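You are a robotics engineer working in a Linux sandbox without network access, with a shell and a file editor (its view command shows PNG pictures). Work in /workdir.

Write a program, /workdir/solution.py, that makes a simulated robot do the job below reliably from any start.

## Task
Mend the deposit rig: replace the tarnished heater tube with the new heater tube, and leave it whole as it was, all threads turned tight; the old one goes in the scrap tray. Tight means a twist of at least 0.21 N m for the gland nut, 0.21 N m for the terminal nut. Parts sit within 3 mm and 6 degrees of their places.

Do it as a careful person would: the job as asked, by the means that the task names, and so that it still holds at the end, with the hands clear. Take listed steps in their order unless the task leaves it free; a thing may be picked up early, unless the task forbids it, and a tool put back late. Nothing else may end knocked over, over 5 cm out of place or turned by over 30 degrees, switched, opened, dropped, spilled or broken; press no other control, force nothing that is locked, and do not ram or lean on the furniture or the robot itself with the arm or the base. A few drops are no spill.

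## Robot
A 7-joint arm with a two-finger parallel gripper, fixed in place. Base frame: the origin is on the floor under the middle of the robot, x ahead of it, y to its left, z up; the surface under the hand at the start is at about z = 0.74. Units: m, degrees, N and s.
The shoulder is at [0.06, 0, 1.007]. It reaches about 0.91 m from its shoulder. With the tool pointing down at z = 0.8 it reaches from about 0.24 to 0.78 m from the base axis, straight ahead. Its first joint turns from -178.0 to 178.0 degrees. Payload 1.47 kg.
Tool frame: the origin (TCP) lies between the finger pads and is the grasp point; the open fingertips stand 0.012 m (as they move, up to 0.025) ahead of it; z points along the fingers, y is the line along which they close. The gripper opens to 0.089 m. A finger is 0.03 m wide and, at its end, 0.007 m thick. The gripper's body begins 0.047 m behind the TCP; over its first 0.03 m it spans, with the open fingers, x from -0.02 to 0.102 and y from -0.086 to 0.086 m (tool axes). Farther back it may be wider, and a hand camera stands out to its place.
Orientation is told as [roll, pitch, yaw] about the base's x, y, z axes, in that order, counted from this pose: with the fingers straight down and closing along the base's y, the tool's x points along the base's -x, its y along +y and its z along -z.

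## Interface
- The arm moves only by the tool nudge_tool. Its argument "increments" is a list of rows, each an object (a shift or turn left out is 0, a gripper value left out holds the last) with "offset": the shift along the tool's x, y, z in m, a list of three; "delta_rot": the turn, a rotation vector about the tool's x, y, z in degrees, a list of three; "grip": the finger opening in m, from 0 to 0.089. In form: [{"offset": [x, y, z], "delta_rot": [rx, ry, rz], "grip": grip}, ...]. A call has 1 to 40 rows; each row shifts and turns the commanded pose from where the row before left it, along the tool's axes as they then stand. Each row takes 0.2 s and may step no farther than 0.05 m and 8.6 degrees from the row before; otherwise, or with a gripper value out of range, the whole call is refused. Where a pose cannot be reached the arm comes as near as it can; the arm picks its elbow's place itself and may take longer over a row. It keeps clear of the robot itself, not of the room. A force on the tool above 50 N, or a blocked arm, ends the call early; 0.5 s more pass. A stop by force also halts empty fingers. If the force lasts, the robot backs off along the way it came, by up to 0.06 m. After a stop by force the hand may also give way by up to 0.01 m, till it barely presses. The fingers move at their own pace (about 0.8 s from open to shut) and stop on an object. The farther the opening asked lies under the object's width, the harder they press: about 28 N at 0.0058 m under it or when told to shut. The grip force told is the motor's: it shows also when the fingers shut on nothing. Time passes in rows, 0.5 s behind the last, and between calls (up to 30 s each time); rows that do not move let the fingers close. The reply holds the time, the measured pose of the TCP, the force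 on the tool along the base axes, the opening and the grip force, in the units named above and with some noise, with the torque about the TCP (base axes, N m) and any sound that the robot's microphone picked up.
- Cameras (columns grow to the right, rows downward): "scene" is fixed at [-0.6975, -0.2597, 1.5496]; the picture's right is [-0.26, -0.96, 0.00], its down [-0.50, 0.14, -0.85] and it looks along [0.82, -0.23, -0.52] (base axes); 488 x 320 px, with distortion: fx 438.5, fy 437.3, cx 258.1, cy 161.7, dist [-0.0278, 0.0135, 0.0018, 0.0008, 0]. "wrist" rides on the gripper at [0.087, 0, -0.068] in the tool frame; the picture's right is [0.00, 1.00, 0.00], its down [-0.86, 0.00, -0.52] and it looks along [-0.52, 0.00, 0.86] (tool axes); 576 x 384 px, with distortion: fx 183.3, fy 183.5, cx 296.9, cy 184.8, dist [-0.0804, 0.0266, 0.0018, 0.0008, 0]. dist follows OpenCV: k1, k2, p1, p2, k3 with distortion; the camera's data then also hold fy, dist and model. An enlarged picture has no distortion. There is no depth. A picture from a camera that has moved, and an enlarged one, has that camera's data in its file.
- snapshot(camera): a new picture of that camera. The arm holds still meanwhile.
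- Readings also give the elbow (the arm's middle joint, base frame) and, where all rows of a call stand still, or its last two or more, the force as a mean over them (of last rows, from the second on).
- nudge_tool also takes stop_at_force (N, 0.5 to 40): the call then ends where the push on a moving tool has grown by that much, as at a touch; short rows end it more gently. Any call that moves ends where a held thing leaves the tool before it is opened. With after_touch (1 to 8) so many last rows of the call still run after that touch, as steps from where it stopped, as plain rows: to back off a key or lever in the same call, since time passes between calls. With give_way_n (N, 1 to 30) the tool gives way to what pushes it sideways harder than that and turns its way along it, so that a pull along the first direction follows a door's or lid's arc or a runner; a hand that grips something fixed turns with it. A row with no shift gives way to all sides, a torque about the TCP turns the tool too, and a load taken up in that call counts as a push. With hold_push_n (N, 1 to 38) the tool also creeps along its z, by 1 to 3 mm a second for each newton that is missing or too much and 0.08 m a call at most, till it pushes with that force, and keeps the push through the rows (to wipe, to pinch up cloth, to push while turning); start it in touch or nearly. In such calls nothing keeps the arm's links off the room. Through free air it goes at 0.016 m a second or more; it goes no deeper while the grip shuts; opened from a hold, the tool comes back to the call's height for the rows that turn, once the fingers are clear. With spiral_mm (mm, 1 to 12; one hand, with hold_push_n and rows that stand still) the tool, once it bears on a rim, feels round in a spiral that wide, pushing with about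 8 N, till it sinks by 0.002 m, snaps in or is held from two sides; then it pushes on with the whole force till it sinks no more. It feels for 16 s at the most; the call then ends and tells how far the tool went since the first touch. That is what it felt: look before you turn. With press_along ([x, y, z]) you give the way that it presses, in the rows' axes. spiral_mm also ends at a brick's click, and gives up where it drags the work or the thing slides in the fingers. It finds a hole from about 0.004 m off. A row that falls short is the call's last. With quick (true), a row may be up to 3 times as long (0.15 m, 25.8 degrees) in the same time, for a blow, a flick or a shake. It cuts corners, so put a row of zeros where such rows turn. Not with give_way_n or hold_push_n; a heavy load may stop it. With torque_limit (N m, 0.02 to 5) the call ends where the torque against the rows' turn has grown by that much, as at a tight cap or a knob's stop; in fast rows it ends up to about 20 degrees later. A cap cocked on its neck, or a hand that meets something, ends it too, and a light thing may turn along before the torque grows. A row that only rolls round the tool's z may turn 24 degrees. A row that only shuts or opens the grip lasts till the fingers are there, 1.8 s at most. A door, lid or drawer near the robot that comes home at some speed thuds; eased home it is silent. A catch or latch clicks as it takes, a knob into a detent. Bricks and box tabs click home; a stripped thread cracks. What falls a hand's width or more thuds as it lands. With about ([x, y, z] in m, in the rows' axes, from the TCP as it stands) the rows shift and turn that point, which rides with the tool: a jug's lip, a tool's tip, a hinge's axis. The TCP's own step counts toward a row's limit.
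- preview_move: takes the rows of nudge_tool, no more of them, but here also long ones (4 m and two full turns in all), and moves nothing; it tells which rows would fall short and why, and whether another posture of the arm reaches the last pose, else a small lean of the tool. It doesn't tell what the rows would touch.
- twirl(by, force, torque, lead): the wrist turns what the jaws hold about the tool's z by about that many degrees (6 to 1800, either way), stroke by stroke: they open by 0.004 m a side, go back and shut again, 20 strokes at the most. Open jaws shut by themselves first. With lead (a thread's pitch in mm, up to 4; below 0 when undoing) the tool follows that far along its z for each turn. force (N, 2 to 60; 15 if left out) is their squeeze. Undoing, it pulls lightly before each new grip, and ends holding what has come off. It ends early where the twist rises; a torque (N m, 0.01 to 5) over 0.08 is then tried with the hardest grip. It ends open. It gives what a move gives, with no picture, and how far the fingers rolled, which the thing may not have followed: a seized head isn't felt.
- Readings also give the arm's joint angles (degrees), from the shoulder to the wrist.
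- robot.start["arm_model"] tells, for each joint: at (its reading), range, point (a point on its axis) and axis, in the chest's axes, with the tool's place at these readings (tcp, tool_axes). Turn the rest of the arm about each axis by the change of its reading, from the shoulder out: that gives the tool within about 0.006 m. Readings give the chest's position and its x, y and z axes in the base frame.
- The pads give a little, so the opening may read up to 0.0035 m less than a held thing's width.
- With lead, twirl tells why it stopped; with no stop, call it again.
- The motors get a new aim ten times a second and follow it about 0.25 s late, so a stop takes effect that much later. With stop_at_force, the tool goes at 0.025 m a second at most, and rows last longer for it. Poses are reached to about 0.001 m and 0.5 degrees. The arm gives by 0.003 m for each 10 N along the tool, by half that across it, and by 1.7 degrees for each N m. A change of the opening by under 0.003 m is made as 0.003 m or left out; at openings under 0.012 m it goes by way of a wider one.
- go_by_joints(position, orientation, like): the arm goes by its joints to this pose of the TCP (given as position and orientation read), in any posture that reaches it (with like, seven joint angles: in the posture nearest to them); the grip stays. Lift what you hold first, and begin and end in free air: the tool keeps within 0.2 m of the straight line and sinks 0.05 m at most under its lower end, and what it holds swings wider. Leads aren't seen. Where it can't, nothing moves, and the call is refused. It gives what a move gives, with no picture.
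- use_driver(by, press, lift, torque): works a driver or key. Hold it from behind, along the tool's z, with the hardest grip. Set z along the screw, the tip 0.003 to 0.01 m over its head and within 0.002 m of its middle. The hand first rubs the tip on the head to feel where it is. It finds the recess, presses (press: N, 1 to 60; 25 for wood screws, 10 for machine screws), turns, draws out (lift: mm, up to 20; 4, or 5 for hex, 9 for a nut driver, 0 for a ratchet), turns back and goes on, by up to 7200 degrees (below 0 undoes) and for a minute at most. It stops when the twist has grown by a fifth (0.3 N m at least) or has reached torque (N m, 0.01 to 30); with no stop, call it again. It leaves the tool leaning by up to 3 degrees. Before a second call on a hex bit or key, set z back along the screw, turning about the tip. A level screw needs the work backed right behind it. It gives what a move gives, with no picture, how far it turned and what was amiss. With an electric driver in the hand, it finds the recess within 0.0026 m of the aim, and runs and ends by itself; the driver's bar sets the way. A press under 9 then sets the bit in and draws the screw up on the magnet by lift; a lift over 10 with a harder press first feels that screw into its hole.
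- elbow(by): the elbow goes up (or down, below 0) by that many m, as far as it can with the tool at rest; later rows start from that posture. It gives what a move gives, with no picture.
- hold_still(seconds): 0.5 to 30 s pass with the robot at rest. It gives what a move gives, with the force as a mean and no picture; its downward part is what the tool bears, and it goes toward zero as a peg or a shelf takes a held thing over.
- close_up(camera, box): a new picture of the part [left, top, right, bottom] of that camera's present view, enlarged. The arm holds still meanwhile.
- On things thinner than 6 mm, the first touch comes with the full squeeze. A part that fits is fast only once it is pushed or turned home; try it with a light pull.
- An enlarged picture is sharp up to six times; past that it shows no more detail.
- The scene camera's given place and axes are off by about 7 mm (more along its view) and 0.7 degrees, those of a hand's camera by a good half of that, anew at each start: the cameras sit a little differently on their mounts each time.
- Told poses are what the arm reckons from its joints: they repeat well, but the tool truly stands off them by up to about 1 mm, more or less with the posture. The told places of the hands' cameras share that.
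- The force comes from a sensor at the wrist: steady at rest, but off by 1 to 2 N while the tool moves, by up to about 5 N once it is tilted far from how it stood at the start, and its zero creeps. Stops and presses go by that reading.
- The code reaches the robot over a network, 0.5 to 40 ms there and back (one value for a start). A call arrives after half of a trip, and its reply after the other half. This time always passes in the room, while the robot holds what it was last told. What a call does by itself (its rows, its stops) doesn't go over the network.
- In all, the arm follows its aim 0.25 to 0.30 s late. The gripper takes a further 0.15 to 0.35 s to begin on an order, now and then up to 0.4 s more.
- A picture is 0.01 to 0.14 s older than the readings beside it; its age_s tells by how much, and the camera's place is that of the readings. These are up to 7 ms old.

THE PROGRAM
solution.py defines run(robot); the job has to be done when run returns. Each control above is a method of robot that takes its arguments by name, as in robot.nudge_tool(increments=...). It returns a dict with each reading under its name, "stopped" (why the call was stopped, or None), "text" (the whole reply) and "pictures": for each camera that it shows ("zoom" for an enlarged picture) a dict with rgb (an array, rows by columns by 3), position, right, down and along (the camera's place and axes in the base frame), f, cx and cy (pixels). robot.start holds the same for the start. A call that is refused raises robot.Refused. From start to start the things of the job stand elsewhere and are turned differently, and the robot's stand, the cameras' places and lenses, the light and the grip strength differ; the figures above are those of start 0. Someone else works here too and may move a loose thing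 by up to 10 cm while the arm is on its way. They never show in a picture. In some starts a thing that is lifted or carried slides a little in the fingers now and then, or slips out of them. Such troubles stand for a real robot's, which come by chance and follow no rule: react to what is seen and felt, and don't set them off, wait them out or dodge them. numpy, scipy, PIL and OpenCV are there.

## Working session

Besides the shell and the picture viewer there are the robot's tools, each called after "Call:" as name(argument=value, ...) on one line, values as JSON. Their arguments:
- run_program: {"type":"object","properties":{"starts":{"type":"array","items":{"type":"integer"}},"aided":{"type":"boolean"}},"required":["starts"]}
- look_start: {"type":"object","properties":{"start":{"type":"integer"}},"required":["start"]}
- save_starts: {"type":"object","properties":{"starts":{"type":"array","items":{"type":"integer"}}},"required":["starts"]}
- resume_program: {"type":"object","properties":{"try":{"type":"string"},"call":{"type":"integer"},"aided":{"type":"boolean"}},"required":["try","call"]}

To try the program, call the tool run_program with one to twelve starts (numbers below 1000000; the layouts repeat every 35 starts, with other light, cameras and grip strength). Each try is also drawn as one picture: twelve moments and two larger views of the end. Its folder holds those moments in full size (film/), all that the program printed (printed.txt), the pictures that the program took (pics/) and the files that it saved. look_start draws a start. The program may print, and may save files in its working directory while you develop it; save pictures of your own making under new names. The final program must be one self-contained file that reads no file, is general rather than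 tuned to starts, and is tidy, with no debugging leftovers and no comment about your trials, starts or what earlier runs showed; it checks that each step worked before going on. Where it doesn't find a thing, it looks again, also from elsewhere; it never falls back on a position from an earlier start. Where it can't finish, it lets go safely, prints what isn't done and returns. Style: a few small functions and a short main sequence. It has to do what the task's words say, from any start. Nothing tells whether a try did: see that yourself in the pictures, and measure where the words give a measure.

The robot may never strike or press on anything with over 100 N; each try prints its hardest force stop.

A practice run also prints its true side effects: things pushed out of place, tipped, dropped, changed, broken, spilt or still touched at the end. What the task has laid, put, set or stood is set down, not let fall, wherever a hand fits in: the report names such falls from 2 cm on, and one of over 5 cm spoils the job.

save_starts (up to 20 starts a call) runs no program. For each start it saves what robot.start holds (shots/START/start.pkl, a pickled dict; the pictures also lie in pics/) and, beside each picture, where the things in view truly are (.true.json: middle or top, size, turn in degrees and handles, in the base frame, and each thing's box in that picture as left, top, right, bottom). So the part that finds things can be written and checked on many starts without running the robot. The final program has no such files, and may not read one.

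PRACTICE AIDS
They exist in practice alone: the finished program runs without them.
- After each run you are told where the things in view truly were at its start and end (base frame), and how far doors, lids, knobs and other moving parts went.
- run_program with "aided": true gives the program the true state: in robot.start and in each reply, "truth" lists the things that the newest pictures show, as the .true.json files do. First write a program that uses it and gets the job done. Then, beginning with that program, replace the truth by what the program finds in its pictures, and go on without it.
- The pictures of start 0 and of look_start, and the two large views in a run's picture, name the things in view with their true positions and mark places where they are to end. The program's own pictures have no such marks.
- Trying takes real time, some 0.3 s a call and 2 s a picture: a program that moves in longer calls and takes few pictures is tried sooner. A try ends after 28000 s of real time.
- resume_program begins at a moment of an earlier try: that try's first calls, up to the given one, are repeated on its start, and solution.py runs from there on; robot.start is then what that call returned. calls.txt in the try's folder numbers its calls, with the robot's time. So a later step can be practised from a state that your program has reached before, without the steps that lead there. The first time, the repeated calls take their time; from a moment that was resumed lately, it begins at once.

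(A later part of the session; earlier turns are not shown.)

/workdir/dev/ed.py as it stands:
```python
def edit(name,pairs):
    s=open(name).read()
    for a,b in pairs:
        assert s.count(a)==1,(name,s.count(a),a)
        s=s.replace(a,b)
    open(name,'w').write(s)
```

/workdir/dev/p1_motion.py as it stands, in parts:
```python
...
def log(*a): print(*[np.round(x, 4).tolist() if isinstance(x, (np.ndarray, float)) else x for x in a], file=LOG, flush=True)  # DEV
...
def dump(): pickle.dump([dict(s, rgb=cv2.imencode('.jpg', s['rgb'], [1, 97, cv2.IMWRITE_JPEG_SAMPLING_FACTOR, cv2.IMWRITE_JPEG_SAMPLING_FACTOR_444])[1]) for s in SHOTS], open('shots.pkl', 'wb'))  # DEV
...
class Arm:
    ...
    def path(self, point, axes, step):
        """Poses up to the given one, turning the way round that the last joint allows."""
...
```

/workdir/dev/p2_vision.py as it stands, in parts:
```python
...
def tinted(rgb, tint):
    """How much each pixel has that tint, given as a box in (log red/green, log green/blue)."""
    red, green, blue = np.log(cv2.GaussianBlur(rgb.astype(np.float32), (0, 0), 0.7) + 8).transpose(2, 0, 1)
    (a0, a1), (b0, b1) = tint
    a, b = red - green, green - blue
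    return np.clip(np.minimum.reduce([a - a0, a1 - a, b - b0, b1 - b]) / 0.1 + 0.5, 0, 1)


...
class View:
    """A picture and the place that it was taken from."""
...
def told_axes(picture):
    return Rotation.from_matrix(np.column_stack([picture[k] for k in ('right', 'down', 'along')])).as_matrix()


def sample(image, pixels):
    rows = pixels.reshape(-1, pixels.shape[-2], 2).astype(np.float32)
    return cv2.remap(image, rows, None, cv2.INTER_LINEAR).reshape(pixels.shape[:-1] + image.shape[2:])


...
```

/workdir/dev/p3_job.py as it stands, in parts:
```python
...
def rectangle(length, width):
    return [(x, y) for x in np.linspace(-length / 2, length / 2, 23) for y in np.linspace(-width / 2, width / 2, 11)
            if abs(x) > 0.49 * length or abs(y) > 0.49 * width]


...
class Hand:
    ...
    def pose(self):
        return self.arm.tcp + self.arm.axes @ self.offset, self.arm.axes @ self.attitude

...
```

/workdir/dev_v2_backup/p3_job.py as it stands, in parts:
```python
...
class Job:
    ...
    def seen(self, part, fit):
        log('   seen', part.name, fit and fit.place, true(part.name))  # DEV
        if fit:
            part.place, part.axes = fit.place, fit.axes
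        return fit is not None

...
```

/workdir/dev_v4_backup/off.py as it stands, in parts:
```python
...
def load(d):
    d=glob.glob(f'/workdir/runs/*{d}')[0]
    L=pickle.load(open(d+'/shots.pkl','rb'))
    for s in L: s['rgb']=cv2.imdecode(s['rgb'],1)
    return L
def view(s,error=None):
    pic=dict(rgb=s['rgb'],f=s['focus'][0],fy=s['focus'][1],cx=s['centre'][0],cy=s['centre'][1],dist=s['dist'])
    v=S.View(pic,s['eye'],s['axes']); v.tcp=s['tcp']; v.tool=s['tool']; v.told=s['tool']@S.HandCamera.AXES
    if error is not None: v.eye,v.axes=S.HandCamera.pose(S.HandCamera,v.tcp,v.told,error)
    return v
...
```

Call:
run_program(starts=[82,83,84,85,108,109], aided=true)

```text
start 82: the program ran to its end; ended at 970 s after 339 calls; force stops 0; side effects: none; picture: runs/031_start82/film.png
truly, at the start (base frame, m): new heater tube middle [0.465, 0.571, 0.824], turned -92.0 degrees; bus bar middle [0.565, 0.37, 0.895], turned 0.0 degrees; gland nut middle [0.51, 0.37, 0.867], turned 0.0 degrees; terminal nut middle [0.565, 0.37, 0.908], turned 0.0 degrees; tarnished heater tube middle [0.51, 0.37, 0.834], turned 0.0 degrees; tray top [0.55, 0.12, 0.744], turned -90.0 degrees; scrap tray middle [0.55, 0.12, 0.751], turned -90.0 degrees
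truly, at the end (base frame, m): new heater tube middle [0.465, 0.571, 0.824], turned -92.0 degrees; insulator bush middle [0.51, 0.37, 0.865], turned 0.0 degrees; bus bar middle [0.367, 0.133, 0.745], turned -1.0 degrees; gland nut middle [0.369, 0.061, 0.754], turned 173.0 degrees; terminal nut middle [0.37, 0.444, 0.753], turned 148.0 degrees; tarnished heater tube middle [0.51, 0.37, 0.834], turned 0.0 degrees; tray top [0.55, 0.12, 0.744], turned -90.0 degrees; heater tube holder middle [0.465, 0.595, 0.762], turned -92.0 degrees; leaflet middle [0.825, 0.476, 0.873], turned -87.0 degrees

start 83: the program ran to its end; ended at 977 s after 333 calls; force stops 0; side effects: none; picture: runs/031_start83/film.png
truly, at the start (base frame, m): new heater tube middle [0.315, 0.526, 0.824], turned -32.0 degrees; bus bar middle [0.491, 0.52, 0.895], turned 45.0 degrees; gland nut middle [0.453, 0.481, 0.867], turned 45.0 degrees; terminal nut middle [0.491, 0.52, 0.908], turned 45.0 degrees; tray top [0.658, 0.332, 0.744], turned -45.0 degrees
truly, at the end (base frame, m): insulator bush middle [0.453, 0.481, 0.865], turned 45.0 degrees; bus bar middle [0.521, 0.212, 0.745], turned 45.0 degrees; gland nut middle [0.574, 0.164, 0.755], turned -26.0 degrees; terminal nut middle [0.443, 0.288, 0.753], turned 58.0 degrees; tarnished heater tube middle [0.453, 0.481, 0.835], turned 45.0 degrees; tray top [0.658, 0.332, 0.744], turned -45.0 degrees; scrap tray middle [0.658, 0.332, 0.751], turned -45.0 degrees; heater tube holder middle [0.294, 0.539, 0.762], turned -32.0 degrees

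start 84: the program crashed; ended at 511 s after 241 calls; force stops 0; side effects: ht nut is still touched; picture: runs/031_start84/film.png
truly, at the start (base frame, m): new heater tube middle [0.578, -0.431, 0.824], turned -131.0 degrees; bus bar middle [0.449, -0.492, 0.895], turned -45.0 degrees; gland nut middle [0.41, -0.453, 0.867], turned -45.0 degrees; terminal nut middle [0.449, -0.492, 0.908], turned -45.0 degrees; tray top [0.261, -0.658, 0.744], turned -135.0 degrees
truly, at the end (base frame, m): new heater tube middle [0.578, -0.431, 0.824], turned -131.0 degrees; bus bar middle [0.449, -0.492, 0.895], turned -45.0 degrees; gland nut middle [0.41, -0.453, 0.867], turned -45.0 degrees; terminal nut middle [0.449, -0.491, 0.939], turned 115.0 degrees; tarnished heater tube middle [0.41, -0.453, 0.834], turned -45.0 degrees; tray top [0.261, -0.658, 0.744], turned -135.0 degrees; heater tube holder middle [0.594, -0.413, 0.762], turned -131.0 degrees; scrap tray middle [0.261, -0.658, 0.751], turned -135.0 degrees; leaflet middle [0.76, -0.641, 0.873], turned -140.0 degrees
Mishap: the holder was not found.
Mishap: the holder was not found.
Mishap: the holder was not found.
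Mishap: the holder was not found.
Mishap: the holder was not found.
Mishap: the holder was not found.
Mishap: the holder was not found.
Traceback (most recent call last):
  File "solution.py", line 1291, in run
    save(job, done, name); attempt(job, step)
                           ~~~~~~~^^^^^^^^^^^
  File "solution.py", line 1259, in attempt
    step()
    ~~~~^^
  File "solution.py", line 1208, in take_off
    self.set_down()
    ~~~~~~~~~~~~~^^
  File "solution.py", line 1113, in set_down
    obstacles, now, plans = bench.obstacles(held.part), camera_side(self.arm.aim_axes), []
                            ~~~~~~~~~~~~~~~^^^^^^^^^^^
  File "solution.py", line 724, in obstacles
    [(*(holder.place + holder.axes @ [x, y, z]), 0.008) for x, y in rectangle(0.08, 0.044)
        ^^^^^^^^^^^^
AttributeError: 'NoneType' object has no attribute 'place'

start 85: the program ran to its end; ended at 977 s after 337 calls; force stops 0; side effects: none; picture: runs/031_start85/film.png
truly, at the start (base frame, m): new heater tube middle [0.75, 0.093, 0.824], turned -51.0 degrees; bus bar middle [0.615, 0.02, 0.895], turned 0.0 degrees; gland nut middle [0.56, 0.02, 0.867], turned 0.0 degrees; terminal nut middle [0.615, 0.02, 0.908], turned 0.0 degrees; tray top [0.6, -0.23, 0.744], turned -90.0 degrees
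truly, at the end (base frame, m): new heater tube middle [0.75, 0.093, 0.824], turned -51.0 degrees; insulator bush middle [0.56, 0.02, 0.865], turned 0.0 degrees; bus bar middle [0.421, -0.219, 0.745], turned 0.0 degrees; gland nut middle [0.419, -0.288, 0.754], turned 89.0 degrees; terminal nut middle [0.421, -0.078, 0.753], turned -112.0 degrees; tarnished heater tube middle [0.56, 0.02, 0.834], turned 0.0 degrees; tray top [0.6, -0.23, 0.744], turned -90.0 degrees; scrap tray middle [0.6, -0.23, 0.751], turned -90.0 degrees; heater tube holder middle [0.735, 0.112, 0.762], turned -51.0 degrees

start 108: the program ran to its end; ended at 1072 s after 408 calls; force stops 0; side effects: none; picture: runs/031_start108/film.png
truly, at the start (base frame, m): new heater tube middle [0.536, 0.196, 0.824], turned -72.0 degrees; bus bar middle [0.665, 0.07, 0.895], turned 0.0 degrees; gland nut middle [0.61, 0.07, 0.867], turned 0.0 degrees; terminal nut middle [0.665, 0.07, 0.908], turned 0.0 degrees; tray top [0.65, -0.18, 0.744], turned -90.0 degrees
truly, at the end (base frame, m): new heater tube middle [0.536, 0.196, 0.824], turned -72.0 degrees; insulator bush middle [0.61, 0.07, 0.865], turned 0.0 degrees; bus bar middle [0.469, -0.169, 0.745], turned 0.0 degrees; gland nut middle [0.468, -0.095, 0.755], turned -64.0 degrees; terminal nut middle [0.47, 0.006, 0.753], turned -163.0 degrees; tarnished heater tube middle [0.61, 0.07, 0.835], turned 0.0 degrees; tray top [0.65, -0.18, 0.744], turned -90.0 degrees; scrap tray middle [0.65, -0.18, 0.751], turned -90.0 degrees; heater tube holder middle [0.529, 0.219, 0.762], turned -72.0 degrees
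Mishap: a move was stopped: stopped in row 14: the held thing left the tool.
Mishap: a move was stopped: stopped in row 7: the held thing left the tool.

start 109: the program ran to its end; ended at 1019 s after 349 calls; force stops 0; side effects: none; picture: runs/031_start109/film.png
truly, at the start (base frame, m): new heater tube middle [0.67, 0.276, 0.824], turned -67.0 degrees; bus bar middle [0.665, 0.07, 0.895], turned 0.0 degrees; gland nut middle [0.61, 0.07, 0.867], turned 0.0 degrees; terminal nut middle [0.665, 0.07, 0.908], turned 0.0 degrees; tarnished heater tube middle [0.61, 0.07, 0.834], turned 0.0 degrees; tray top [0.65, -0.18, 0.744], turned -90.0 degrees
truly, at the end (base frame, m): new heater tube middle [0.67, 0.276, 0.824], turned -67.0 degrees; insulator bush middle [0.61, 0.07, 0.865], turned 0.0 degrees; bus bar middle [0.467, -0.167, 0.745], turned 0.0 degrees; gland nut middle [0.468, -0.062, 0.754], turned 4.0 degrees; terminal nut middle [0.466, -0.248, 0.753], turned -18.0 degrees; tarnished heater tube middle [0.61, 0.07, 0.834], turned 0.0 degrees; tray top [0.65, -0.18, 0.744], turned -90.0 degrees; scrap tray middle [0.65, -0.18, 0.751], turned -90.0 degrees
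```

```bash
cd /workdir; grep -v '^   \.' runs/031_start84/log.txt | head -40 | cut -c1-220; echo; grep -hE 'END|UNTWIST|TROUBLE' runs/031_start{82,83,85,108,109}/log.txt | cut -c1-160; cat dev/pick.py
```

```text
===== 0 find the rig, the tray and the new tube call 1 t 1.1
rig guess 3.450051 [0.442, -0.49, 0.74] -32.0603
      sight 1 0.7648 0.9349 [0.4458, -0.4901, 0.9007] z [0.0, 0.0, 1.0] yaw 0.0
calibrate [-0.5806, -3.1299, -1.1281, 2.498, -3.8031, -1.9031, 448.9915, -491.7645] [0.77, 0.78, 0.82, 0.78, 0.82, 0.8] [-0.2, -0.0, -0.3, 0.2, -0.1, -0.3, -0.1, -0.1, 0.2, -0.1, 0.1, 0.1, -0.1, 0.2, 0.1, 0.3, -0.0, 0.0]
      sight 8 0.6159 0.8049 [0.4495, -0.4917, 0.89] z [0.0, 0.0, 1.0] yaw -44.9518
      sight 9 0.7006 None [0.2612, -0.6605, 0.74] z [0.0, 0.0, 1.0] yaw -134.6533
tray [[0.261, -0.658, 0.751], [0.74, 0.762], -135.0, 0]
      sight 11 0.7957 0.1558 [0.5945, -0.4139, 0.74] z [0.0, 0.0, 1.0] yaw 48.9661
holder [0.5825, -0.4353, 0.77] [[0.594, -0.413, 0.762], [0.74, 0.784], -131.0, 0]
      sight 14 0.7902 0.2323 [0.5948, -0.4141, 0.74] z [0.0, 0.0, 1.0] yaw 48.9291
holder [0.5919, -0.4163, 0.77] [[0.594, -0.413, 0.762], [0.74, 0.784], -131.0, 0]
TROUBLE the holder was not found
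      sight 16 0.704 None [0.2613, -0.6606, 0.74] z [0.0, 0.0, 1.0] yaw -134.6142
tray [[0.261, -0.658, 0.751], [0.74, 0.762], -135.0, 0]
      sight 18 0.7915 0.2009 [0.5944, -0.4139, 0.74] z [0.0, 0.0, 1.0] yaw 49.0063
holder [0.5882, -0.428, 0.77] [[0.594, -0.413, 0.762], [0.74, 0.784], -131.0, 0]
      sight 21 0.788 0.2433 [0.5943, -0.4142, 0.74] z [0.0, 0.0, 1.0] yaw 48.9151
holder [0.5919, -0.4164, 0.77] [[0.594, -0.413, 0.762], [0.74, 0.784], -131.0, 0]
TROUBLE the holder was not found
      sight 23 0.7056 None [0.2613, -0.6606, 0.74] z [0.0, 0.0, 1.0] yaw -134.6511
tray [[0.261, -0.658, 0.751], [0.74, 0.762], -135.0, 0]
      sight 25 0.7887 0.1979 [0.5945, -0.4141, 0.74] z [0.0, 0.0, 1.0] yaw 48.9538
holder [0.5872, -0.4286, 0.77] [[0.594, -0.413, 0.762], [0.74, 0.784], -131.0, 0]
      sight 28 0.7925 0.2503 [0.5943, -0.4144, 0.74] z [0.0, 0.0, 1.0] yaw 48.9411
holder [0.5919, -0.4162, 0.77] [[0.594, -0.413, 0.762], [0.74, 0.784], -131.0, 0]
TROUBLE the holder was not found
      sight 30 0.7053 None [0.2611, -0.6606, 0.74] z [0.0, 0.0, 1.0] yaw -134.6501
tray [[0.261, -0.658, 0.751], [0.74, 0.762], -135.0, 0]
      sight 32 0.7967 0.2081 [0.5945, -0.4141, 0.74] z [0.0, 0.0, 1.0] yaw 48.9538
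holder [0.5888, -0.4264, 0.77] [[0.594, -0.413, 0.762], [0.74, 0.784], -131.0, 0]
      sight 35 0.7927 0.2491 [0.5945, -0.4143, 0.74] z [0.0, 0.0, 1.0] yaw 48.949
holder [0.5923, -0.4161, 0.77] [[0.594, -0.413, 0.762], [0.74, 0.784], -131.0, 0]
TROUBLE the holder was not found
      sight 37 0.7064 None [0.2611, -0.6605, 0.74] z [0.0, 0.0, 1.0] yaw -134.6098
tray [[0.261, -0.658, 0.751], [0.74, 0.762], -135.0, 0]
      sight 39 0.7898 0.1763 [0.5944, -0.4142, 0.74] z [0.0, 0.0, 1.0] yaw 48.9804
holder [0.5826, -0.4302, 0.77] [[0.594, -0.413, 0.762], [0.74, 0.784], -131.0, 0]
      sight 42 0.7834 0.2411 [0.5943, -0.4141, 0.74] z [0.0, 0.0, 1.0] yaw 48.9474
holder [0.5914, -0.4167, 0.77] [[0.594, -0.413, 0.762], [0.74, 0.784], -131.0, 0]
TROUBLE the holder was not found

END gland nut first -0.8911 second 0.8739 side 121
END gland nut first 0.9999 second 1.0 side 11
END gland nut first 0.9999 second 1.0 side 107
UNTWIST [-15.6, 57.6, 71.7, 144.2, -153.4, 68.3, 120.5]
END terminal nut first 0.8841 second 0.8831 side -141
END gland nut first 0.9999 second 0.9999 side -36
END gland nut first 0.9999 second 0.9992 side -56
END gland nut first 0.9992 second 0.9998 side -97
END terminal nut first 1.0 second 0.9999 side -122
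END gland nut first 0.9028 second 0.8911 side 162
END gland nut first -1.0 second 1.0 side 127
END gland nut first 0.9998 second 0.9999 side -176
END terminal nut first 0.4761 second 0.4761 side 84
END gland nut first -1.0 second 0.9998 side 130
END gland nut first 0.9987 second 1.0 side -111
END gland nut first 0.9993 second 0.9993 side 18
END terminal nut first 0.8836 second 0.884 side 105
END gland nut first 0.8735 second 0.8909 side 74
END gland nut first -0.9997 second 0.9999 side 89
END gland nut first 1.0 second 0.9999 side -34
END terminal nut first 0.884 second 0.884 side 104
END gland nut first 0.9962 second 1.0 side 67
END gland nut first 1.0 second 1.0 side 18
END gland nut first 1.0 second 1.0 side -1
END terminal nut first 0.9999 second 0.9998 side -21
END gland nut first 0.8961 second 0.89 side -143
END gland nut first 0.995 second 0.9998 side -66
END gland nut first -0.999 second 0.9993 side 67
TROUBLE a move was stopped: stopped in row 14: the held thing left the tool
END terminal nut first 0.94 second 0.9417 side -34
END gland nut first 0.9992 second 0.9992 side -18
END gland nut first 1.0 second 1.0 side -19
TROUBLE a move was stopped: stopped in row 7: the held thing left the tool
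END gland nut first 1.0 second 1.0 side 26
END terminal nut first 1.0 second 0.9998 side 107
END gland nut first 0.9014 second 0.8947 side 129
END gland nut first -1.0 second 1.0 side 125
END gland nut first -0.995 second 1.0 side -105
END terminal nut first 1.0 second 1.0 side -105
END gland nut first 0.9998 second 0.9997 side -95
END gland nut first -1.0 second 0.9996 side 83
END gland nut first -0.9984 second 0.9999 side -86
END terminal nut first 0.8767 second 0.8765 side -110
"""pick.py run:shot ... [cols scale] -> pics/s.png"""
import sys
from off import *
from fits import draw,sheet
items=[a for a in sys.argv[1:] if ':' in a]; rest=[a for a in sys.argv[1:] if ':' not in a]
C={}
ims=[]
for it in items:
    r,n=it.split(':')
    if r not in C: C[r]=load(r)
    s=C[r][int(n.rstrip('r'))]
    if n.endswith('r'): s=dict(s,fits=[])
    ims.append(draw(s,r+' '))
sheet(ims,int(rest[0]) if rest else 3,float(rest[1]) if len(rest)>1 else 1)
```

```bash
cd /workdir/dev; python pick.py 031_start84:0r 031_start84:10r 031_start84:11r 031_start84:12r 031_start84:13r 031_start84:8r 3 1; ls ../shots | head -50 | tr '\n' ' '; cat off.py
```

```text
0 1 10 11 12 13 14 15 16 17 18 19 2 3 4 5 6 7 8 9 """offline helpers"""
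import sys,pickle,glob,os,numpy as np,cv2
os.chdir('/workdir/dev'); sys.path.insert(0,'/workdir')
import solution as S
np.set_printoptions(precision=2,suppress=True,linewidth=200)
def load(d):
    d=glob.glob(f'/workdir/runs/*{d}')[0]
    L=pickle.load(open(d+'/shots.pkl','rb'))
    for s in L: s['rgb']=cv2.imdecode(s['rgb'],1)
    return L
def view(s,error=None):
    pic=dict(rgb=s['rgb'],f=s['focus'][0],fy=s['focus'][1],cx=s['centre'][0],cy=s['centre'][1],dist=s['dist'])
    v=S.View(pic,s['eye'],s['axes']); v.tcp=s['tcp']; v.tool=s['tool']; v.told=s['tool']@S.HandCamera.AXES
    if error is not None: v.eye,v.axes=S.HandCamera.pose(S.HandCamera,v.tcp,v.told,error)
    return v
from scipy.optimize import least_squares
HC=S.HandCamera
def calib(L):
    V=[view(s,np.zeros(6)) for s in L[2:8]]
    post=np.array(L[2]['truth']['terminal nut']['centre']); post[2]=.9
    loc=[]
    for v in V:
        _,p,_=S.search(v,S.NUT,post,[S.LEVEL],0.015)
        for k in range(3): sc,p,a=S.refine([v],S.NUT,p,S.LEVEL,[8,8,8,1,1,0])
        loc.append(v.axes.T@(p-v.eye))
    def res(x):
        out=[]
        for v,l in zip(V,loc):
            e,a=HC.pose(HC,v.tcp,v.told,x[:6]); out.append((e+a@l-S.at_height(x[6:],.9))/0.0004)
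        return np.r_[np.ravel(out),x[:3]/.004,x[3:6]/.007]
    return least_squares(res,np.r_[np.zeros(6),post[:2]],x_scale=1e-3).x[:6]
def overlay(v,shape,p,a,k=3,box=None):
    im=cv2.resize(v.rgb[:,:,::-1],None,fx=k,fy=k,interpolation=cv2.INTER_CUBIC)
    for u,w in (v.outline(shape,p,a)[1]+.5)*k-.5:
        if abs(u)<9000 and abs(w)<9000: cv2.circle(im,(int(u*16),int(w*16)),20,(0,255,255),-1,cv2.LINE_AA,4)
    return im if box is None else im[box[1]*k:box[3]*k,box[0]*k:box[2]*k]
```

View /workdir/pics/s.png

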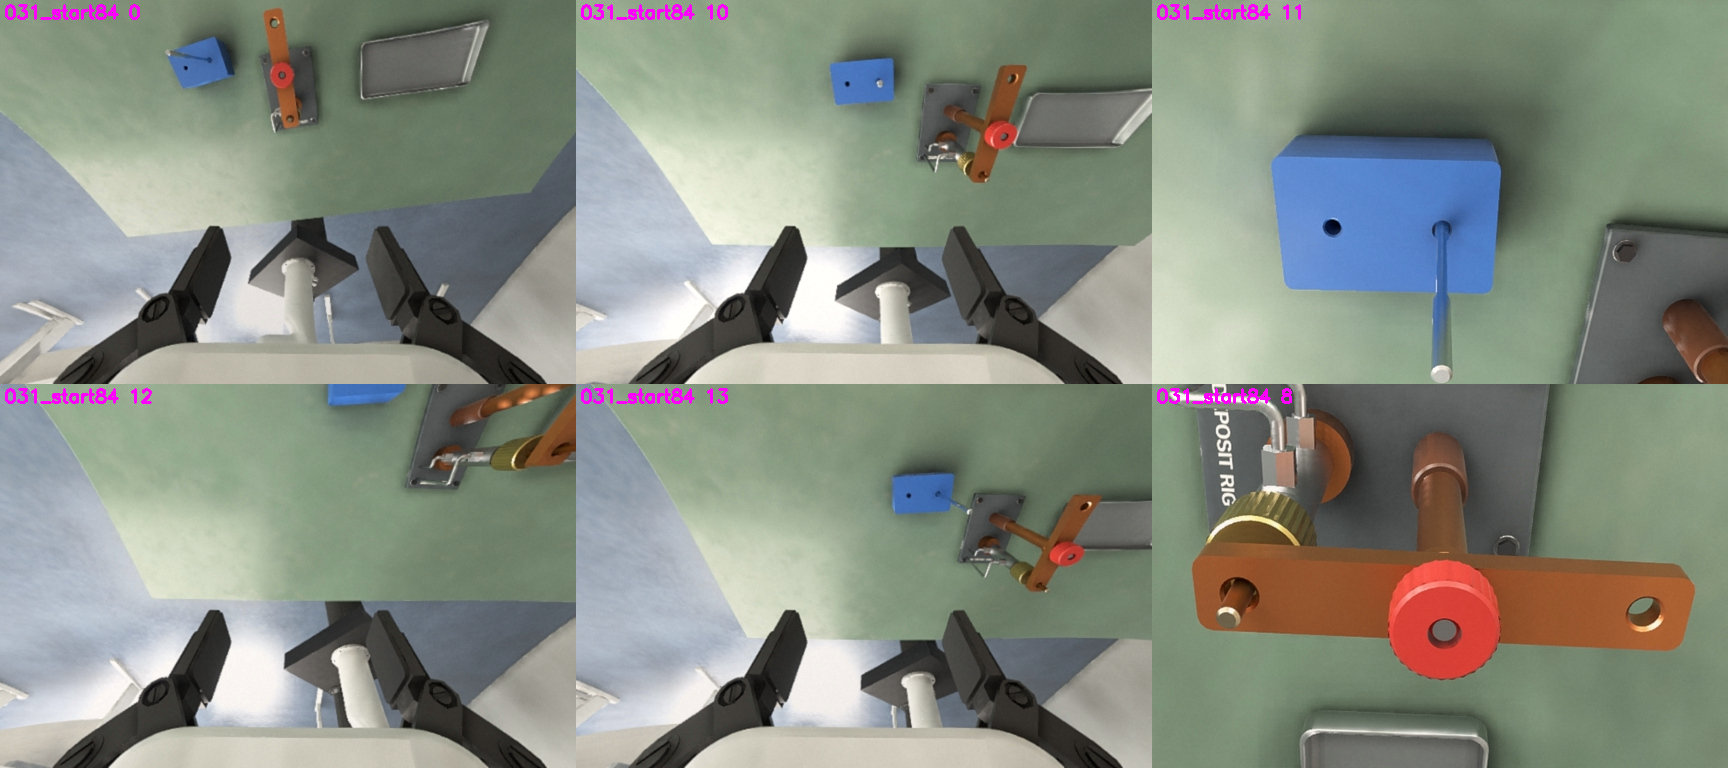

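```bash
cd /workdir/dev; cat > t11.py <<'E'
from off import *
import collections
from multiprocessing import Pool
def one(d):
    try: L=pickle.load(open(d+'/shots.pkl','rb'))
    except Exception as e: return d,{}
    out=collections.defaultdict(list)
    for s in L:
        for f in s['fits']:
            if f['score']>0.6 and f['shape'] and f['shape'][0] in('NUT','BAR','GLAND','BUSH','HOLDER'):
                rgb=cv2.imdecode(s['rgb'],1)
                r,g,b=np.log(cv2.GaussianBlur(rgb.astype(np.float32),(0,0),.7)+8).transpose(2,0,1)
                px=f['pixels']; ins=np.array([px+(np.roll(px,len(px)//k,axis=0)-px)*.3 for k in(2,3,5)])
                A=S.sample(r-g,ins); B=S.sample(g-b,ins)
                t={'NUT':S.RED,'BAR':S.COPPER,'GLAND':S.BRASS,'BUSH':S.TEAL,'HOLDER':S.BLUE}[f['shape'][0]]
                out[f['shape'][0]].append((np.median(A),np.median(B),S.sample(S.tinted(rgb,t),ins).mean()))
    return d,dict(out)
D=[d for d in sorted(glob.glob('/workdir/runs/0[23]*_start*')) if os.path.exists(d+'/shots.pkl') and int(d.split('/')[-1][:3])>=25]
with Pool(4) as p: R=p.map(one,D)
pickle.dump(R,open('/tmp/tints.pkl','wb'))
import matplotlib
E
sed -i '$d' t11.py; cat >> t11.py <<'E'
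for k in('NUT','BAR','GLAND','BUSH','HOLDER'):
    X=np.array([x for d,o in R for x in o.get(k,[])])
    print(k,len(X),'a',np.percentile(X[:,0],[0,1,10,50,90,99,100]),'b',np.percentile(X[:,1],[0,1,10,50,90,99,100]),'share',np.percentile(X[:,2],[0,1,10,50]))
    W=sorted((min(x[2] for x in o[k]),d.split('/')[-1]) for d,o in R if k in o)[:5]; print('   ',[(round(float(a),2),b) for a,b in W])
print(len(R))
E
time python t11.py
```

```text
NUT 581 a [0.47 0.54 0.78 0.95 1.12 1.18 1.3 ] b [-0.04 -0.02  0.    0.05  0.09  0.12  0.15] share [0.56 0.77 0.93 0.95]
    [(0.56, '026_start0'), (0.58, '026_start6'), (0.65, '027_start10'), (0.67, '025_start37'), (0.7, '030_start78')]
BAR 223 a [-0.13  0.02  0.44  0.49  0.53  0.57  0.6 ] b [-0.01  0.1   0.4   0.47  0.5   0.53  0.56] share [0.   0.06 0.7  0.8 ]
    [(0.0, '028_start15'), (0.08, '030_start77'), (0.26, '030_start70'), (0.4, '030_start78'), (0.48, '030_start80')]
GLAND 300 a [-0.06  0.02  0.07  0.13  0.17  0.19  0.2 ] b [0.02 0.35 0.42 0.47 0.5  0.53 0.54] share [0.   0.45 0.67 0.87]
    [(0.0, '030_start79'), (0.18, '028_start13'), (0.45, '031_start82'), (0.47, '030_start75'), (0.5, '028_start17')]
BUSH 190 a [-0.81 -0.8  -0.77 -0.7  -0.62 -0.49 -0.06] b [-0.06 -0.06 -0.02  0.02  0.06  0.08  0.08] share [0.   0.39 0.61 0.77]
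    [(0.0, '028_start12'), (0.3, '030_start79'), (0.4, '028_start16'), (0.42, '030_start78'), (0.45, '030_start75')]
HOLDER 115 a [-0.55 -0.55 -0.49 -0.44 -0.39 -0.37 -0.28] b [-0.57 -0.57 -0.55 -0.51 -0.42 -0.41 -0.41] share [0.16 0.18 0.25 0.93]
    [(0.16, '031_start84'), (0.45, '028_start14'), (0.48, '025_start45'), (0.49, '030_start80'), (0.51, '029_start48')]
58
real	0m7.032s
user	0m9.124s
sys	0m3.754s
```

```bash
cd /workdir/dev; cat > t12.py <<'E'
from off import *
D=[d for d in sorted(glob.glob('/workdir/runs/0[23]*_start*')) if os.path.exists(d+'/shots.pkl') and int(d.split('/')[-1][:3])>=25]
R=dict(pickle.load(open('/tmp/tints.pkl','rb')))
ims=[];seen=set()
for d in D:
    n=int(d.split('start')[-1])
    if n in seen: continue
    seen.add(n)
    L=pickle.load(open(d+'/shots.pkl','rb'))
    rgb=cv2.imdecode(L[0]['rgb'],1)
    im=cv2.resize(rgb[:220,100:500,::-1],(200,110),interpolation=cv2.INTER_AREA).copy()
    o=R[d]; h=np.median(o['HOLDER'],axis=0) if 'HOLDER' in o else [0,0]
    cv2.putText(im,f'{n}/{n%35} {h[0]:.2f} {h[1]:.2f}',(2,105),0,.45,(255,0,255),1)
    ims.append((n%35,im))
ims=[i for _,i in sorted(ims,key=lambda k:k[0])]
while len(ims)%9: ims.append(ims[0]*0)
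cv2.imwrite('/workdir/pics/s.png',np.vstack([np.hstack(ims[i:i+9]) for i in range(0,len(ims),9)]))
E
python t12.py
```

```text
(no output)
```

View /workdir/pics/s.png

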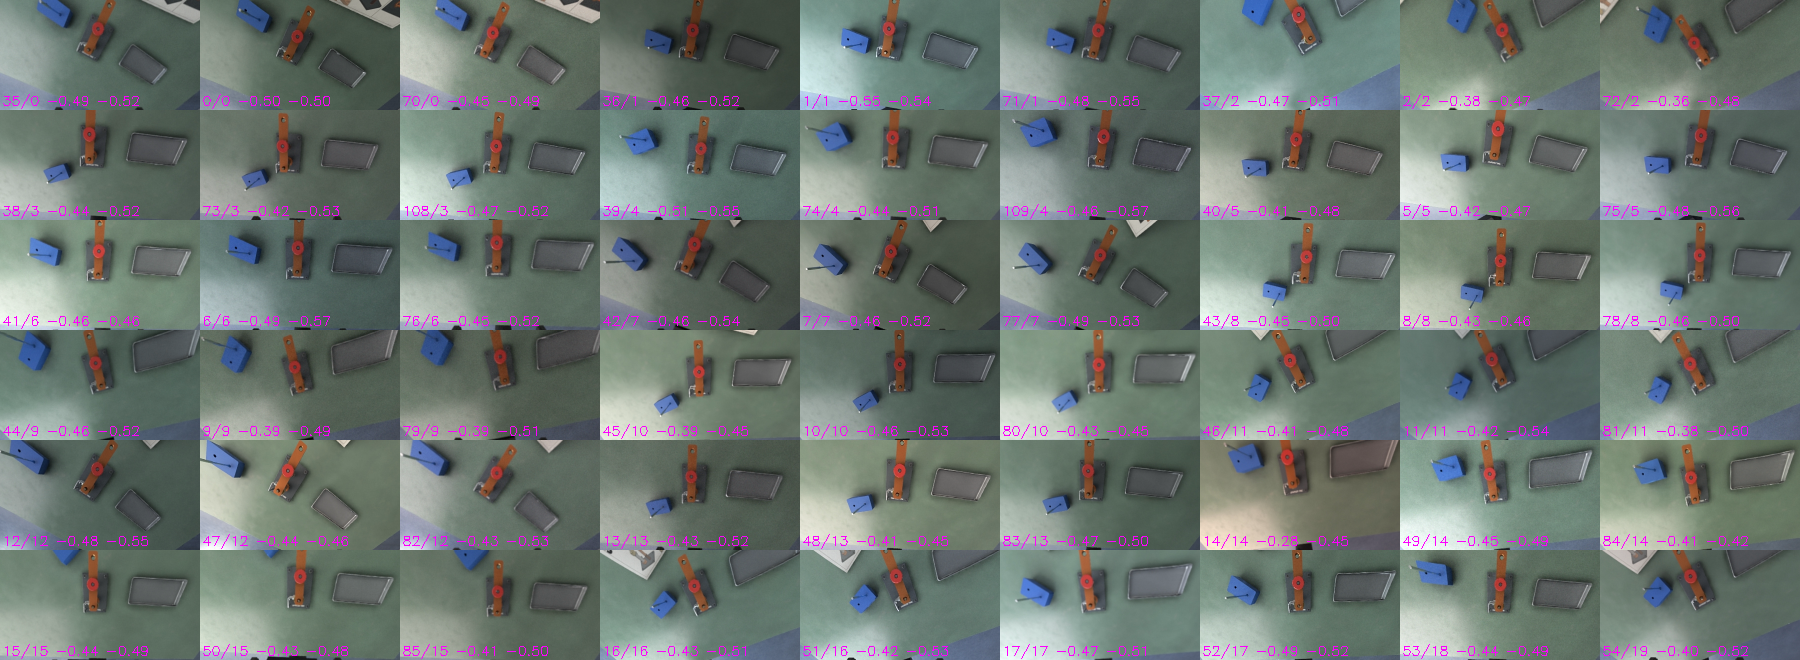

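```bash
cd /workdir/dev; cat > t13.py <<'E'
from off import *
R=pickle.load(open('/tmp/tints.pkl','rb'))
rows=[];seen=set()
def ab(px): 
    r,g,b=np.log(px.reshape(-1,3).astype(float)+8).T; return np.median(r-g),np.median(g-b)
for d,o in R:
    n=int(d.split('start')[-1])
    if n in seen or not all(k in o for k in('NUT','BAR','HOLDER')): continue
    seen.add(n)
    L=pickle.load(open(d+'/shots.pkl','rb'))
    rgb=cv2.imdecode(L[0]['rgb'],1)
    v=view(dict(L[0],rgb=rgb))
    # floor: seen near the pedestal
    rows.append([n,*ab(rgb[352:380,180:420]),*ab(rgb[20:180,120:480]),*ab(np.r_[rgb[250:290,130:170].reshape(-1,3),rgb[250:290,440:480].reshape(-1,3)])]+[x for k in('NUT','BAR','GLAND','BUSH','HOLDER') for x in (np.median(o[k],axis=0)[:2] if k in o else (np.nan,np.nan))])
X=np.array(rows); names=['grip','table','floor','nut','bar','gland','bush','holder']
for i,k in enumerate(names):
    c=X[:,1+2*i:3+2*i]
    print(f'{k:7s}','mean',np.nanmean(c,0),'min',np.nanmin(c,0),'max',np.nanmax(c,0),'sd',np.nanstd(c,0).round(3).tolist(),'-grip',np.nanstd(c-X[:,1:3],0).round(3).tolist(),'-table',np.nanstd(c-X[:,3:5],0).round(3).tolist())
E
python t13.py
```

```text
grip    mean [-0.01  0.02] min [-0.08 -0.04] max [0.04 0.08] sd [0.028, 0.025] -grip [0.0, 0.0] -table [0.008, 0.01]
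table   mean [-0.14  0.1 ] min [-0.21  0.03] max [-0.09  0.16] sd [0.029, 0.028] -grip [0.008, 0.01] -table [0.0, 0.0]
floor   mean [-0.06 -0.11] min [-0.15 -0.19] max [0.01 0.02] sd [0.042, 0.048] -grip [0.025, 0.044] -table [0.022, 0.039]
nut     mean [0.95 0.05] min [ 0.79 -0.02] max [1.08 0.11] sd [0.054, 0.029] -grip [0.041, 0.013] -table [0.04, 0.007]
bar     mean [0.5  0.46] min [0.42 0.39] max [0.56 0.56] sd [0.033, 0.032] -grip [0.015, 0.017] -table [0.016, 0.013]
gland   mean [0.14 0.47] min [0.05 0.42] max [0.18 0.52] sd [0.031, 0.028] -grip [0.018, 0.011] -table [0.017, 0.007]
bush    mean [-0.71  0.02] min [-0.78 -0.06] max [-0.63  0.08] sd [0.034, 0.032] -grip [0.026, 0.012] -table [0.024, 0.009]
holder  mean [-0.44 -0.51] min [-0.55 -0.57] max [-0.36 -0.42] sd [0.037, 0.033] -grip [0.028, 0.018] -table [0.03, 0.017]
```

```bash
cd /workdir/dev; cat > t14.py <<'E'
from off import *
def ab(px): 
    r,g,b=np.log(px.reshape(-1,3).astype(float)+8).T; return np.round([np.median(r-g),np.median(g-b)],2).tolist()
L=load('028_start14')
for s in L[:60]:
    if s['dist'] is not None: print(s['n'],ab(s['rgb'][352:380,180:420]),ab(s['rgb'][20:180,120:480]))
for n in range(20):
    st=pickle.load(open(f'/workdir/shots/{n}/start.pkl','rb'))
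    w=st['pictures']['wrist']['rgb']; sc=st['pictures']['scene']['rgb']
    print('start',n,ab(w[352:380,180:420]),w[352:380,180:420].mean().round(),ab(w[20:180,120:480]),ab(sc))
E
python t14.py; python pick.py 028_start14:0r 028_start14:10r 028_start14:11r 028_start14:8r 028_start14:13r 028_start14:20r 3 1
```

```text
0 [0.13, 0.08] [-0.01, 0.15]
10 [0.13, 0.09] [0.0, 0.15]
14 [0.07, 0.06] [0.0, 0.16]
18 [0.11, 0.05] [0.0, 0.15]
20 [0.07, 0.06] [0.0, 0.16]
21 [0.11, 0.05] [0.0, 0.15]
23 [0.03, 0.06] [0.0, 0.16]
24 [0.12, 0.06] [0.0, 0.15]
25 [0.03, 0.06] [0.0, 0.16]
26 [0.1, 0.07] [-0.01, 0.16]
27 [0.0, 0.05] [-0.02, 0.16]
29 [0.12, 0.06] [0.0, 0.16]
30 [0.07, 0.06] [0.0, 0.16]
32 [0.0, 0.04] [-0.01, 0.16]
36 [0.11, 0.05] [0.0, 0.16]
38 [0.08, 0.06] [0.0, 0.16]
39 [0.11, 0.05] [0.0, 0.15]
41 [0.02, 0.05] [0.0, 0.16]
42 [0.11, 0.05] [0.0, 0.16]
43 [0.09, 0.06] [0.0, 0.16]
44 [0.11, 0.07] [-0.01, 0.16]
45 [0.0, 0.03] [-0.02, 0.16]
47 [0.12, 0.06] [0.0, 0.16]
48 [0.03, 0.06] [0.0, 0.16]
50 [0.03, 0.06] [-0.01, 0.16]
54 [0.11, 0.05] [0.0, 0.15]
56 [0.13, 0.06] [0.0, 0.16]
57 [0.11, 0.05] [0.0, 0.15]
59 [0.12, 0.05] [0.0, 0.16]
start 0 [-0.04, 0.02] 95.0 [-0.14, 0.12] [-0.05, 0.06]
start 1 [-0.07, -0.05] 231.0 [-0.21, 0.05] [-0.07, 0.0]
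start 2 [-0.01, 0.0] 188.0 [-0.14, 0.13] [-0.04, 0.09]
start 3 [-0.08, -0.09] 181.0 [-0.23, 0.02] [-0.08, 0.03]
start 4 [0.0, 0.0] 250.0 [-0.14, 0.12] [-0.03, 0.1]
start 5 [-0.01, -0.02] 222.0 [-0.12, 0.1] [-0.01, 0.05]
start 6 [-0.07, -0.09] 135.0 [-0.17, 0.03] [-0.08, -0.02]
start 7 [0.02, -0.01] 188.0 [-0.12, 0.13] [-0.12, 0.03]
start 8 [0.01, 0.01] 223.0 [-0.11, 0.0] [-0.07, 0.09]
start 9 [0.01, 0.0] 187.0 [-0.13, 0.12] [-0.05, 0.03]
start 10 [-0.03, -0.06] 151.0 [-0.1, -0.1] [-0.02, 0.02]
start 11 [-0.05, -0.07] 179.0 [-0.18, 0.06] [-0.12, 0.01]
start 12 [-0.03, -0.04] 165.0 [-0.16, 0.08] [-0.15, 0.07]
start 13 [0.02, -0.02] 200.0 [-0.09, 0.01] [-0.01, 0.01]
start 14 [0.11, 0.01] 149.0 [0.0, 0.15] [-0.02, 0.06]
start 15 [-0.02, -0.02] 171.0 [-0.16, 0.12] [-0.08, 0.0]
start 16 [-0.05, -0.06] 195.0 [-0.18, 0.08] [-0.09, 0.0]
start 17 [-0.07, -0.06] 179.0 [-0.15, 0.06] [-0.08, 0.01]
start 18 [-0.01, 0.01] 209.0 [-0.16, 0.11] [-0.04, 0.03]
start 19 [-0.03, -0.05] 209.0 [-0.16, 0.08] [-0.04, 0.01]
```

View /workdir/pics/s.png

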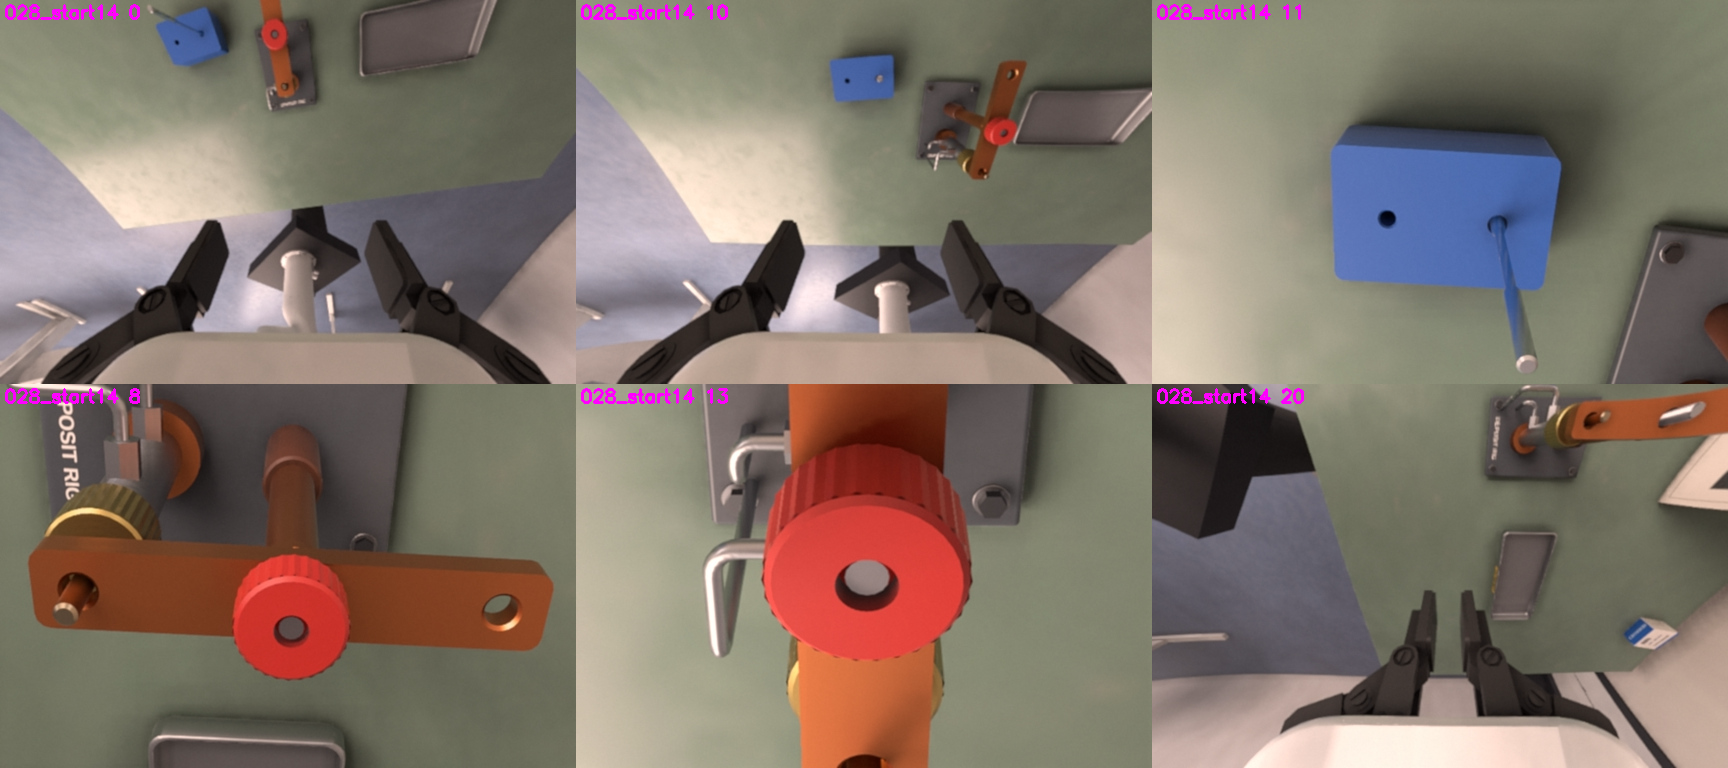

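```bash
cd /workdir/dev; cat > /tmp/e.py <<'E'
import sys; sys.path.insert(0,'/workdir/dev')
from ed import edit
edit('p2_vision',[
("""RED = ((0.45, 3.0), (-0.45, 0.3))
COPPER = ((0.22, 1.1), (0.3, 2.0))
BRASS = ((-0.15, 0.28), (0.38, 2.0))
TEAL = ((-3.0, -0.55), (-0.22, 0.25))
BLUE = ((-2.0, -0.2), (-2.0, -0.45))
""","""RED = ((0.45, 3.0), (-0.45, 0.3))
COPPER = ((0.25, 1.1), (0.28, 2.0))
BRASS = ((-0.15, 0.31), (0.33, 2.0))
TEAL = ((-3.0, -0.48), (-0.22, 0.25))
BLUE = ((-2.0, -0.2), (-2.0, -0.34))
"""),
('''    """A picture and the place that it was taken from."""

    def __init__(self, picture, eye=None, axes=None):
        self.rgb = picture['rgb']
''','''    """A picture, freed of the colour cast `white`, and the place that it was taken from."""

    def __init__(self, picture, eye=None, axes=None, white=1.0):
        self.rgb = np.clip(picture['rgb'] / white, 0, 255).round().astype(np.uint8)
'''),
('''    """Takes enlarged pictures, and corrects them for how the camera sits on its mount."""''',
 '''    """Takes pictures, and corrects them for how the camera sits on its mount and how it sees the grey gripper."""'''),
('''        self.error = np.zeros(6)

''','''        self.error = np.zeros(6)
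        grey = np.median(self.whole.rgb[-32:-4, 180:420], axis=(0, 1)) + 8
        self.white = grey / grey.mean()

'''),
("view = View(picture, *self.pose(self.arm.tcp, told_axes(picture), self.error))","view = View(picture, *self.pose(self.arm.tcp, told_axes(picture), self.error), self.white)"),
])
E
cat ed.py; python /tmp/e.py; for s in 82 83 85 108 109; do echo "## $s"; awk '/^===== 3/,/^===== 20/' ../runs/031_start$s/log.txt | grep -E 'rolled|STOP' | cut -c1-330 | sed -E 's/F \[.*w / w /' ; done
```

```text
def edit(name,pairs):
    s=open(name).read()
    for a,b in pairs:
        assert s.count(a)==1,(name,s.count(a),a)
        s=s.replace(a,b)
    open(name,'w').write(s)
## 82
   .  t 387.2 [0.5102, 0.3707, 0.8897] [-0.3, 0.2, -120.9]  w 0.0453 0.0 q [21, 27, 22, 96, -11, 59, -12]  fingers rolled: -600.0 | strokes: 5
   .  t 441.1 [0.51, 0.3706, 0.8929] [-0.5, 0.1, -61.2]  w 0.0456 0.1 q [15, 29, 30, 94, -16, 61, -70]  fingers rolled: -600.0 | strokes: 5
   .  t 479.1 [0.5097, 0.3697, 0.9006] [0.1, -0.2, 48.6]  w 0.0301 27.2 q [1, 33, 48, 94, -27, 64, -172] STOP it has come off its thread and is still held fingers rolled: -470.0 | strokes: 4
   .  t 491.8 [0.3692, 0.2722, 0.7734] [0.2, 0.2, -41.3]  w 14: the force on the tool changed by as much as was asked 
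## 83
   .  t 413.8 [0.4523, 0.4806, 0.8897] [0.0, -0.2, -74.9]  w 0.0452 0.0 q [32, 36, 26, 83, -17, 65, -45]  fingers rolled: -600.0 | strokes: 5
   .  t 467.6 [0.4523, 0.4809, 0.892] [-0.2, -0.4, -15.3]  w 0.0452 0.0 q [26, 38, 35, 83, -23, 66, -101]  fingers rolled: -600.0 | strokes: 5
   .  t 500.8 [0.4528, 0.4804, 0.8987] [0.2, -0.3, 44.8]  w 0.03 27.9 q [18, 41, 46, 82, -30, 69, -157] STOP it has come off its thread and is still held fingers rolled: -420.0 | strokes: 3
   .  t 513.7 [0.4251, 0.3102, 0.7727] [-0.1, 0.2, -45.4]  w 14: the force on the tool changed by as much as was asked 
## 85
   .  t 414.8 [0.5605, 0.0198, 0.8907] [-0.5, 0.0, -121.4]  w 0.0455 0.0 q [-37, 14, 42, 116, -11, 54, -48]  fingers rolled: -600.0 | strokes: 6
   .  t 468.0 [0.5604, 0.0203, 0.8941] [-0.6, 0.3, -61.0]  w 0.0455 0.2 q [-43, 16, 49, 116, -15, 55, -106]  fingers rolled: -600.0 | strokes: 5
   .  t 487.9 [0.5606, 0.02, 0.9001] [0.1, -0.3, 18.8]  w 0.03 28.1 q [-64, 30, 75, 115, -34, 61, -173] STOP it has come off its thread and is still held fingers rolled: -260.0 | strokes: 2
   .  t 500.5 [0.4196, -0.0794, 0.7742] [0.2, -0.3, -71.3]  w 14: the force on the tool changed by as much as was asked 
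## 108
   .  t 401.1 [0.61, 0.0702, 0.8893] [0.2, -0.1, -120.3]  w 0.0453 0.1 q [-14, 22, 25, 104, -11, 57, -45]  fingers rolled: -600.0 | strokes: 5
   .  t 453.7 [0.6103, 0.0703, 0.8918] [-0.5, 0.3, -60.6]  w 0.0456 0.1 q [-22, 24, 33, 102, -15, 59, -102]  fingers rolled: -600.0 | strokes: 5
   .  t 498.4 [0.6091, 0.0696, 0.8986] [-0.2, 0.2, 19.3]  w 0.0295 27.7 q [-35, 28, 50, 102, -25, 62, -176] STOP it has come off its thread and is still held fingers rolled: -500.0 | strokes: 5
   .  t 511.1 [0.4699, -0.0289, 0.7724] [0.2, 0.0, -70.6]  w 14: the force on the tool changed by as much as was asked 
## 109
   .  t 409.1 [0.6102, 0.0695, 0.8894] [-0.5, 0.2, -120.3]  w 0.0455 0.0 q [-13, 22, 23, 103, -10, 57, -46]  fingers rolled: -600.0 | strokes: 5
   .  t 464.0 [0.6098, 0.0694, 0.892] [-0.1, 0.0, -60.3]  w 0.0452 0.1 q [-22, 24, 33, 103, -15, 58, -102]  fingers rolled: -600.0 | strokes: 5
   .  t 483.6 [0.6096, 0.0703, 0.8978] [-0.3, -0.1, 19.7]  w 0.0299 28.6 q [-36, 28, 50, 102, -25, 61, -176] STOP it has come off its thread and is still held fingers rolled: -260.0 | strokes: 2
   .  t 496.6 [0.4686, -0.0302, 0.7711] [-0.1, 0.0, -70.2]  w 15: the force on the tool changed by as much as was asked Traceback (most recent call last):
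  File "/tmp/e.py", line 3, in <module>
    edit('p2_vision',[
    ~~~~^^^^^^^^^^^^^^
    ("""RED = ((0.45, 3.0), (-0.45, 0.3))
    ^^^^^^^^^^^^^^^^^^^^^^^^^^^^^^^^^^^^^
    ...<28 lines>...
    ("view = View(picture, *self.pose(self.arm.tcp, told_axes(picture), self.error))","view = View(picture, *self.pose(self.arm.tcp, told_axes(picture), self.error), self.white)"),
    ^^^^^^^^^^^^^^^^^^^^^^^^^^^^^^^^^^^^^^^^^^^^^^^^^^^^^^^^^^^^^^^^^^^^^^^^^^^^^^^^^^^^^^^^^^^^^^^^^^^^^^^^^^^^^^^^^^^^^^^^^^^^^^^^^^^^^^^^^^^^^^^^^^^^^^^^^^^^^^^^^^^^^^^^^^^^^^^^
    ])
    ^^
  File "/workdir/dev/ed.py", line 2, in edit
    s=open(name).read()
      ~~~~^^^^^^
FileNotFoundError: [Errno 2] No such file or directory: 'p2_vision'
```

```bash
cd /workdir/dev; cat > t15.py <<'E'
from off import *
ims=[]
for n in range(20):
    w=pickle.load(open(f'/workdir/shots/{n}/start.pkl','rb'))['pictures']['wrist']['rgb'][:,:,::-1].copy()
    cv2.rectangle(w,(180,384-32),(420,380),(255,0,255),1); ims.append(w[280:,100:500])
cv2.imwrite('/workdir/pics/s.png',np.vstack([np.hstack(ims[i:i+4]) for i in range(0,20,4)]))
E
python t15.py
```

```text
(no output)
```

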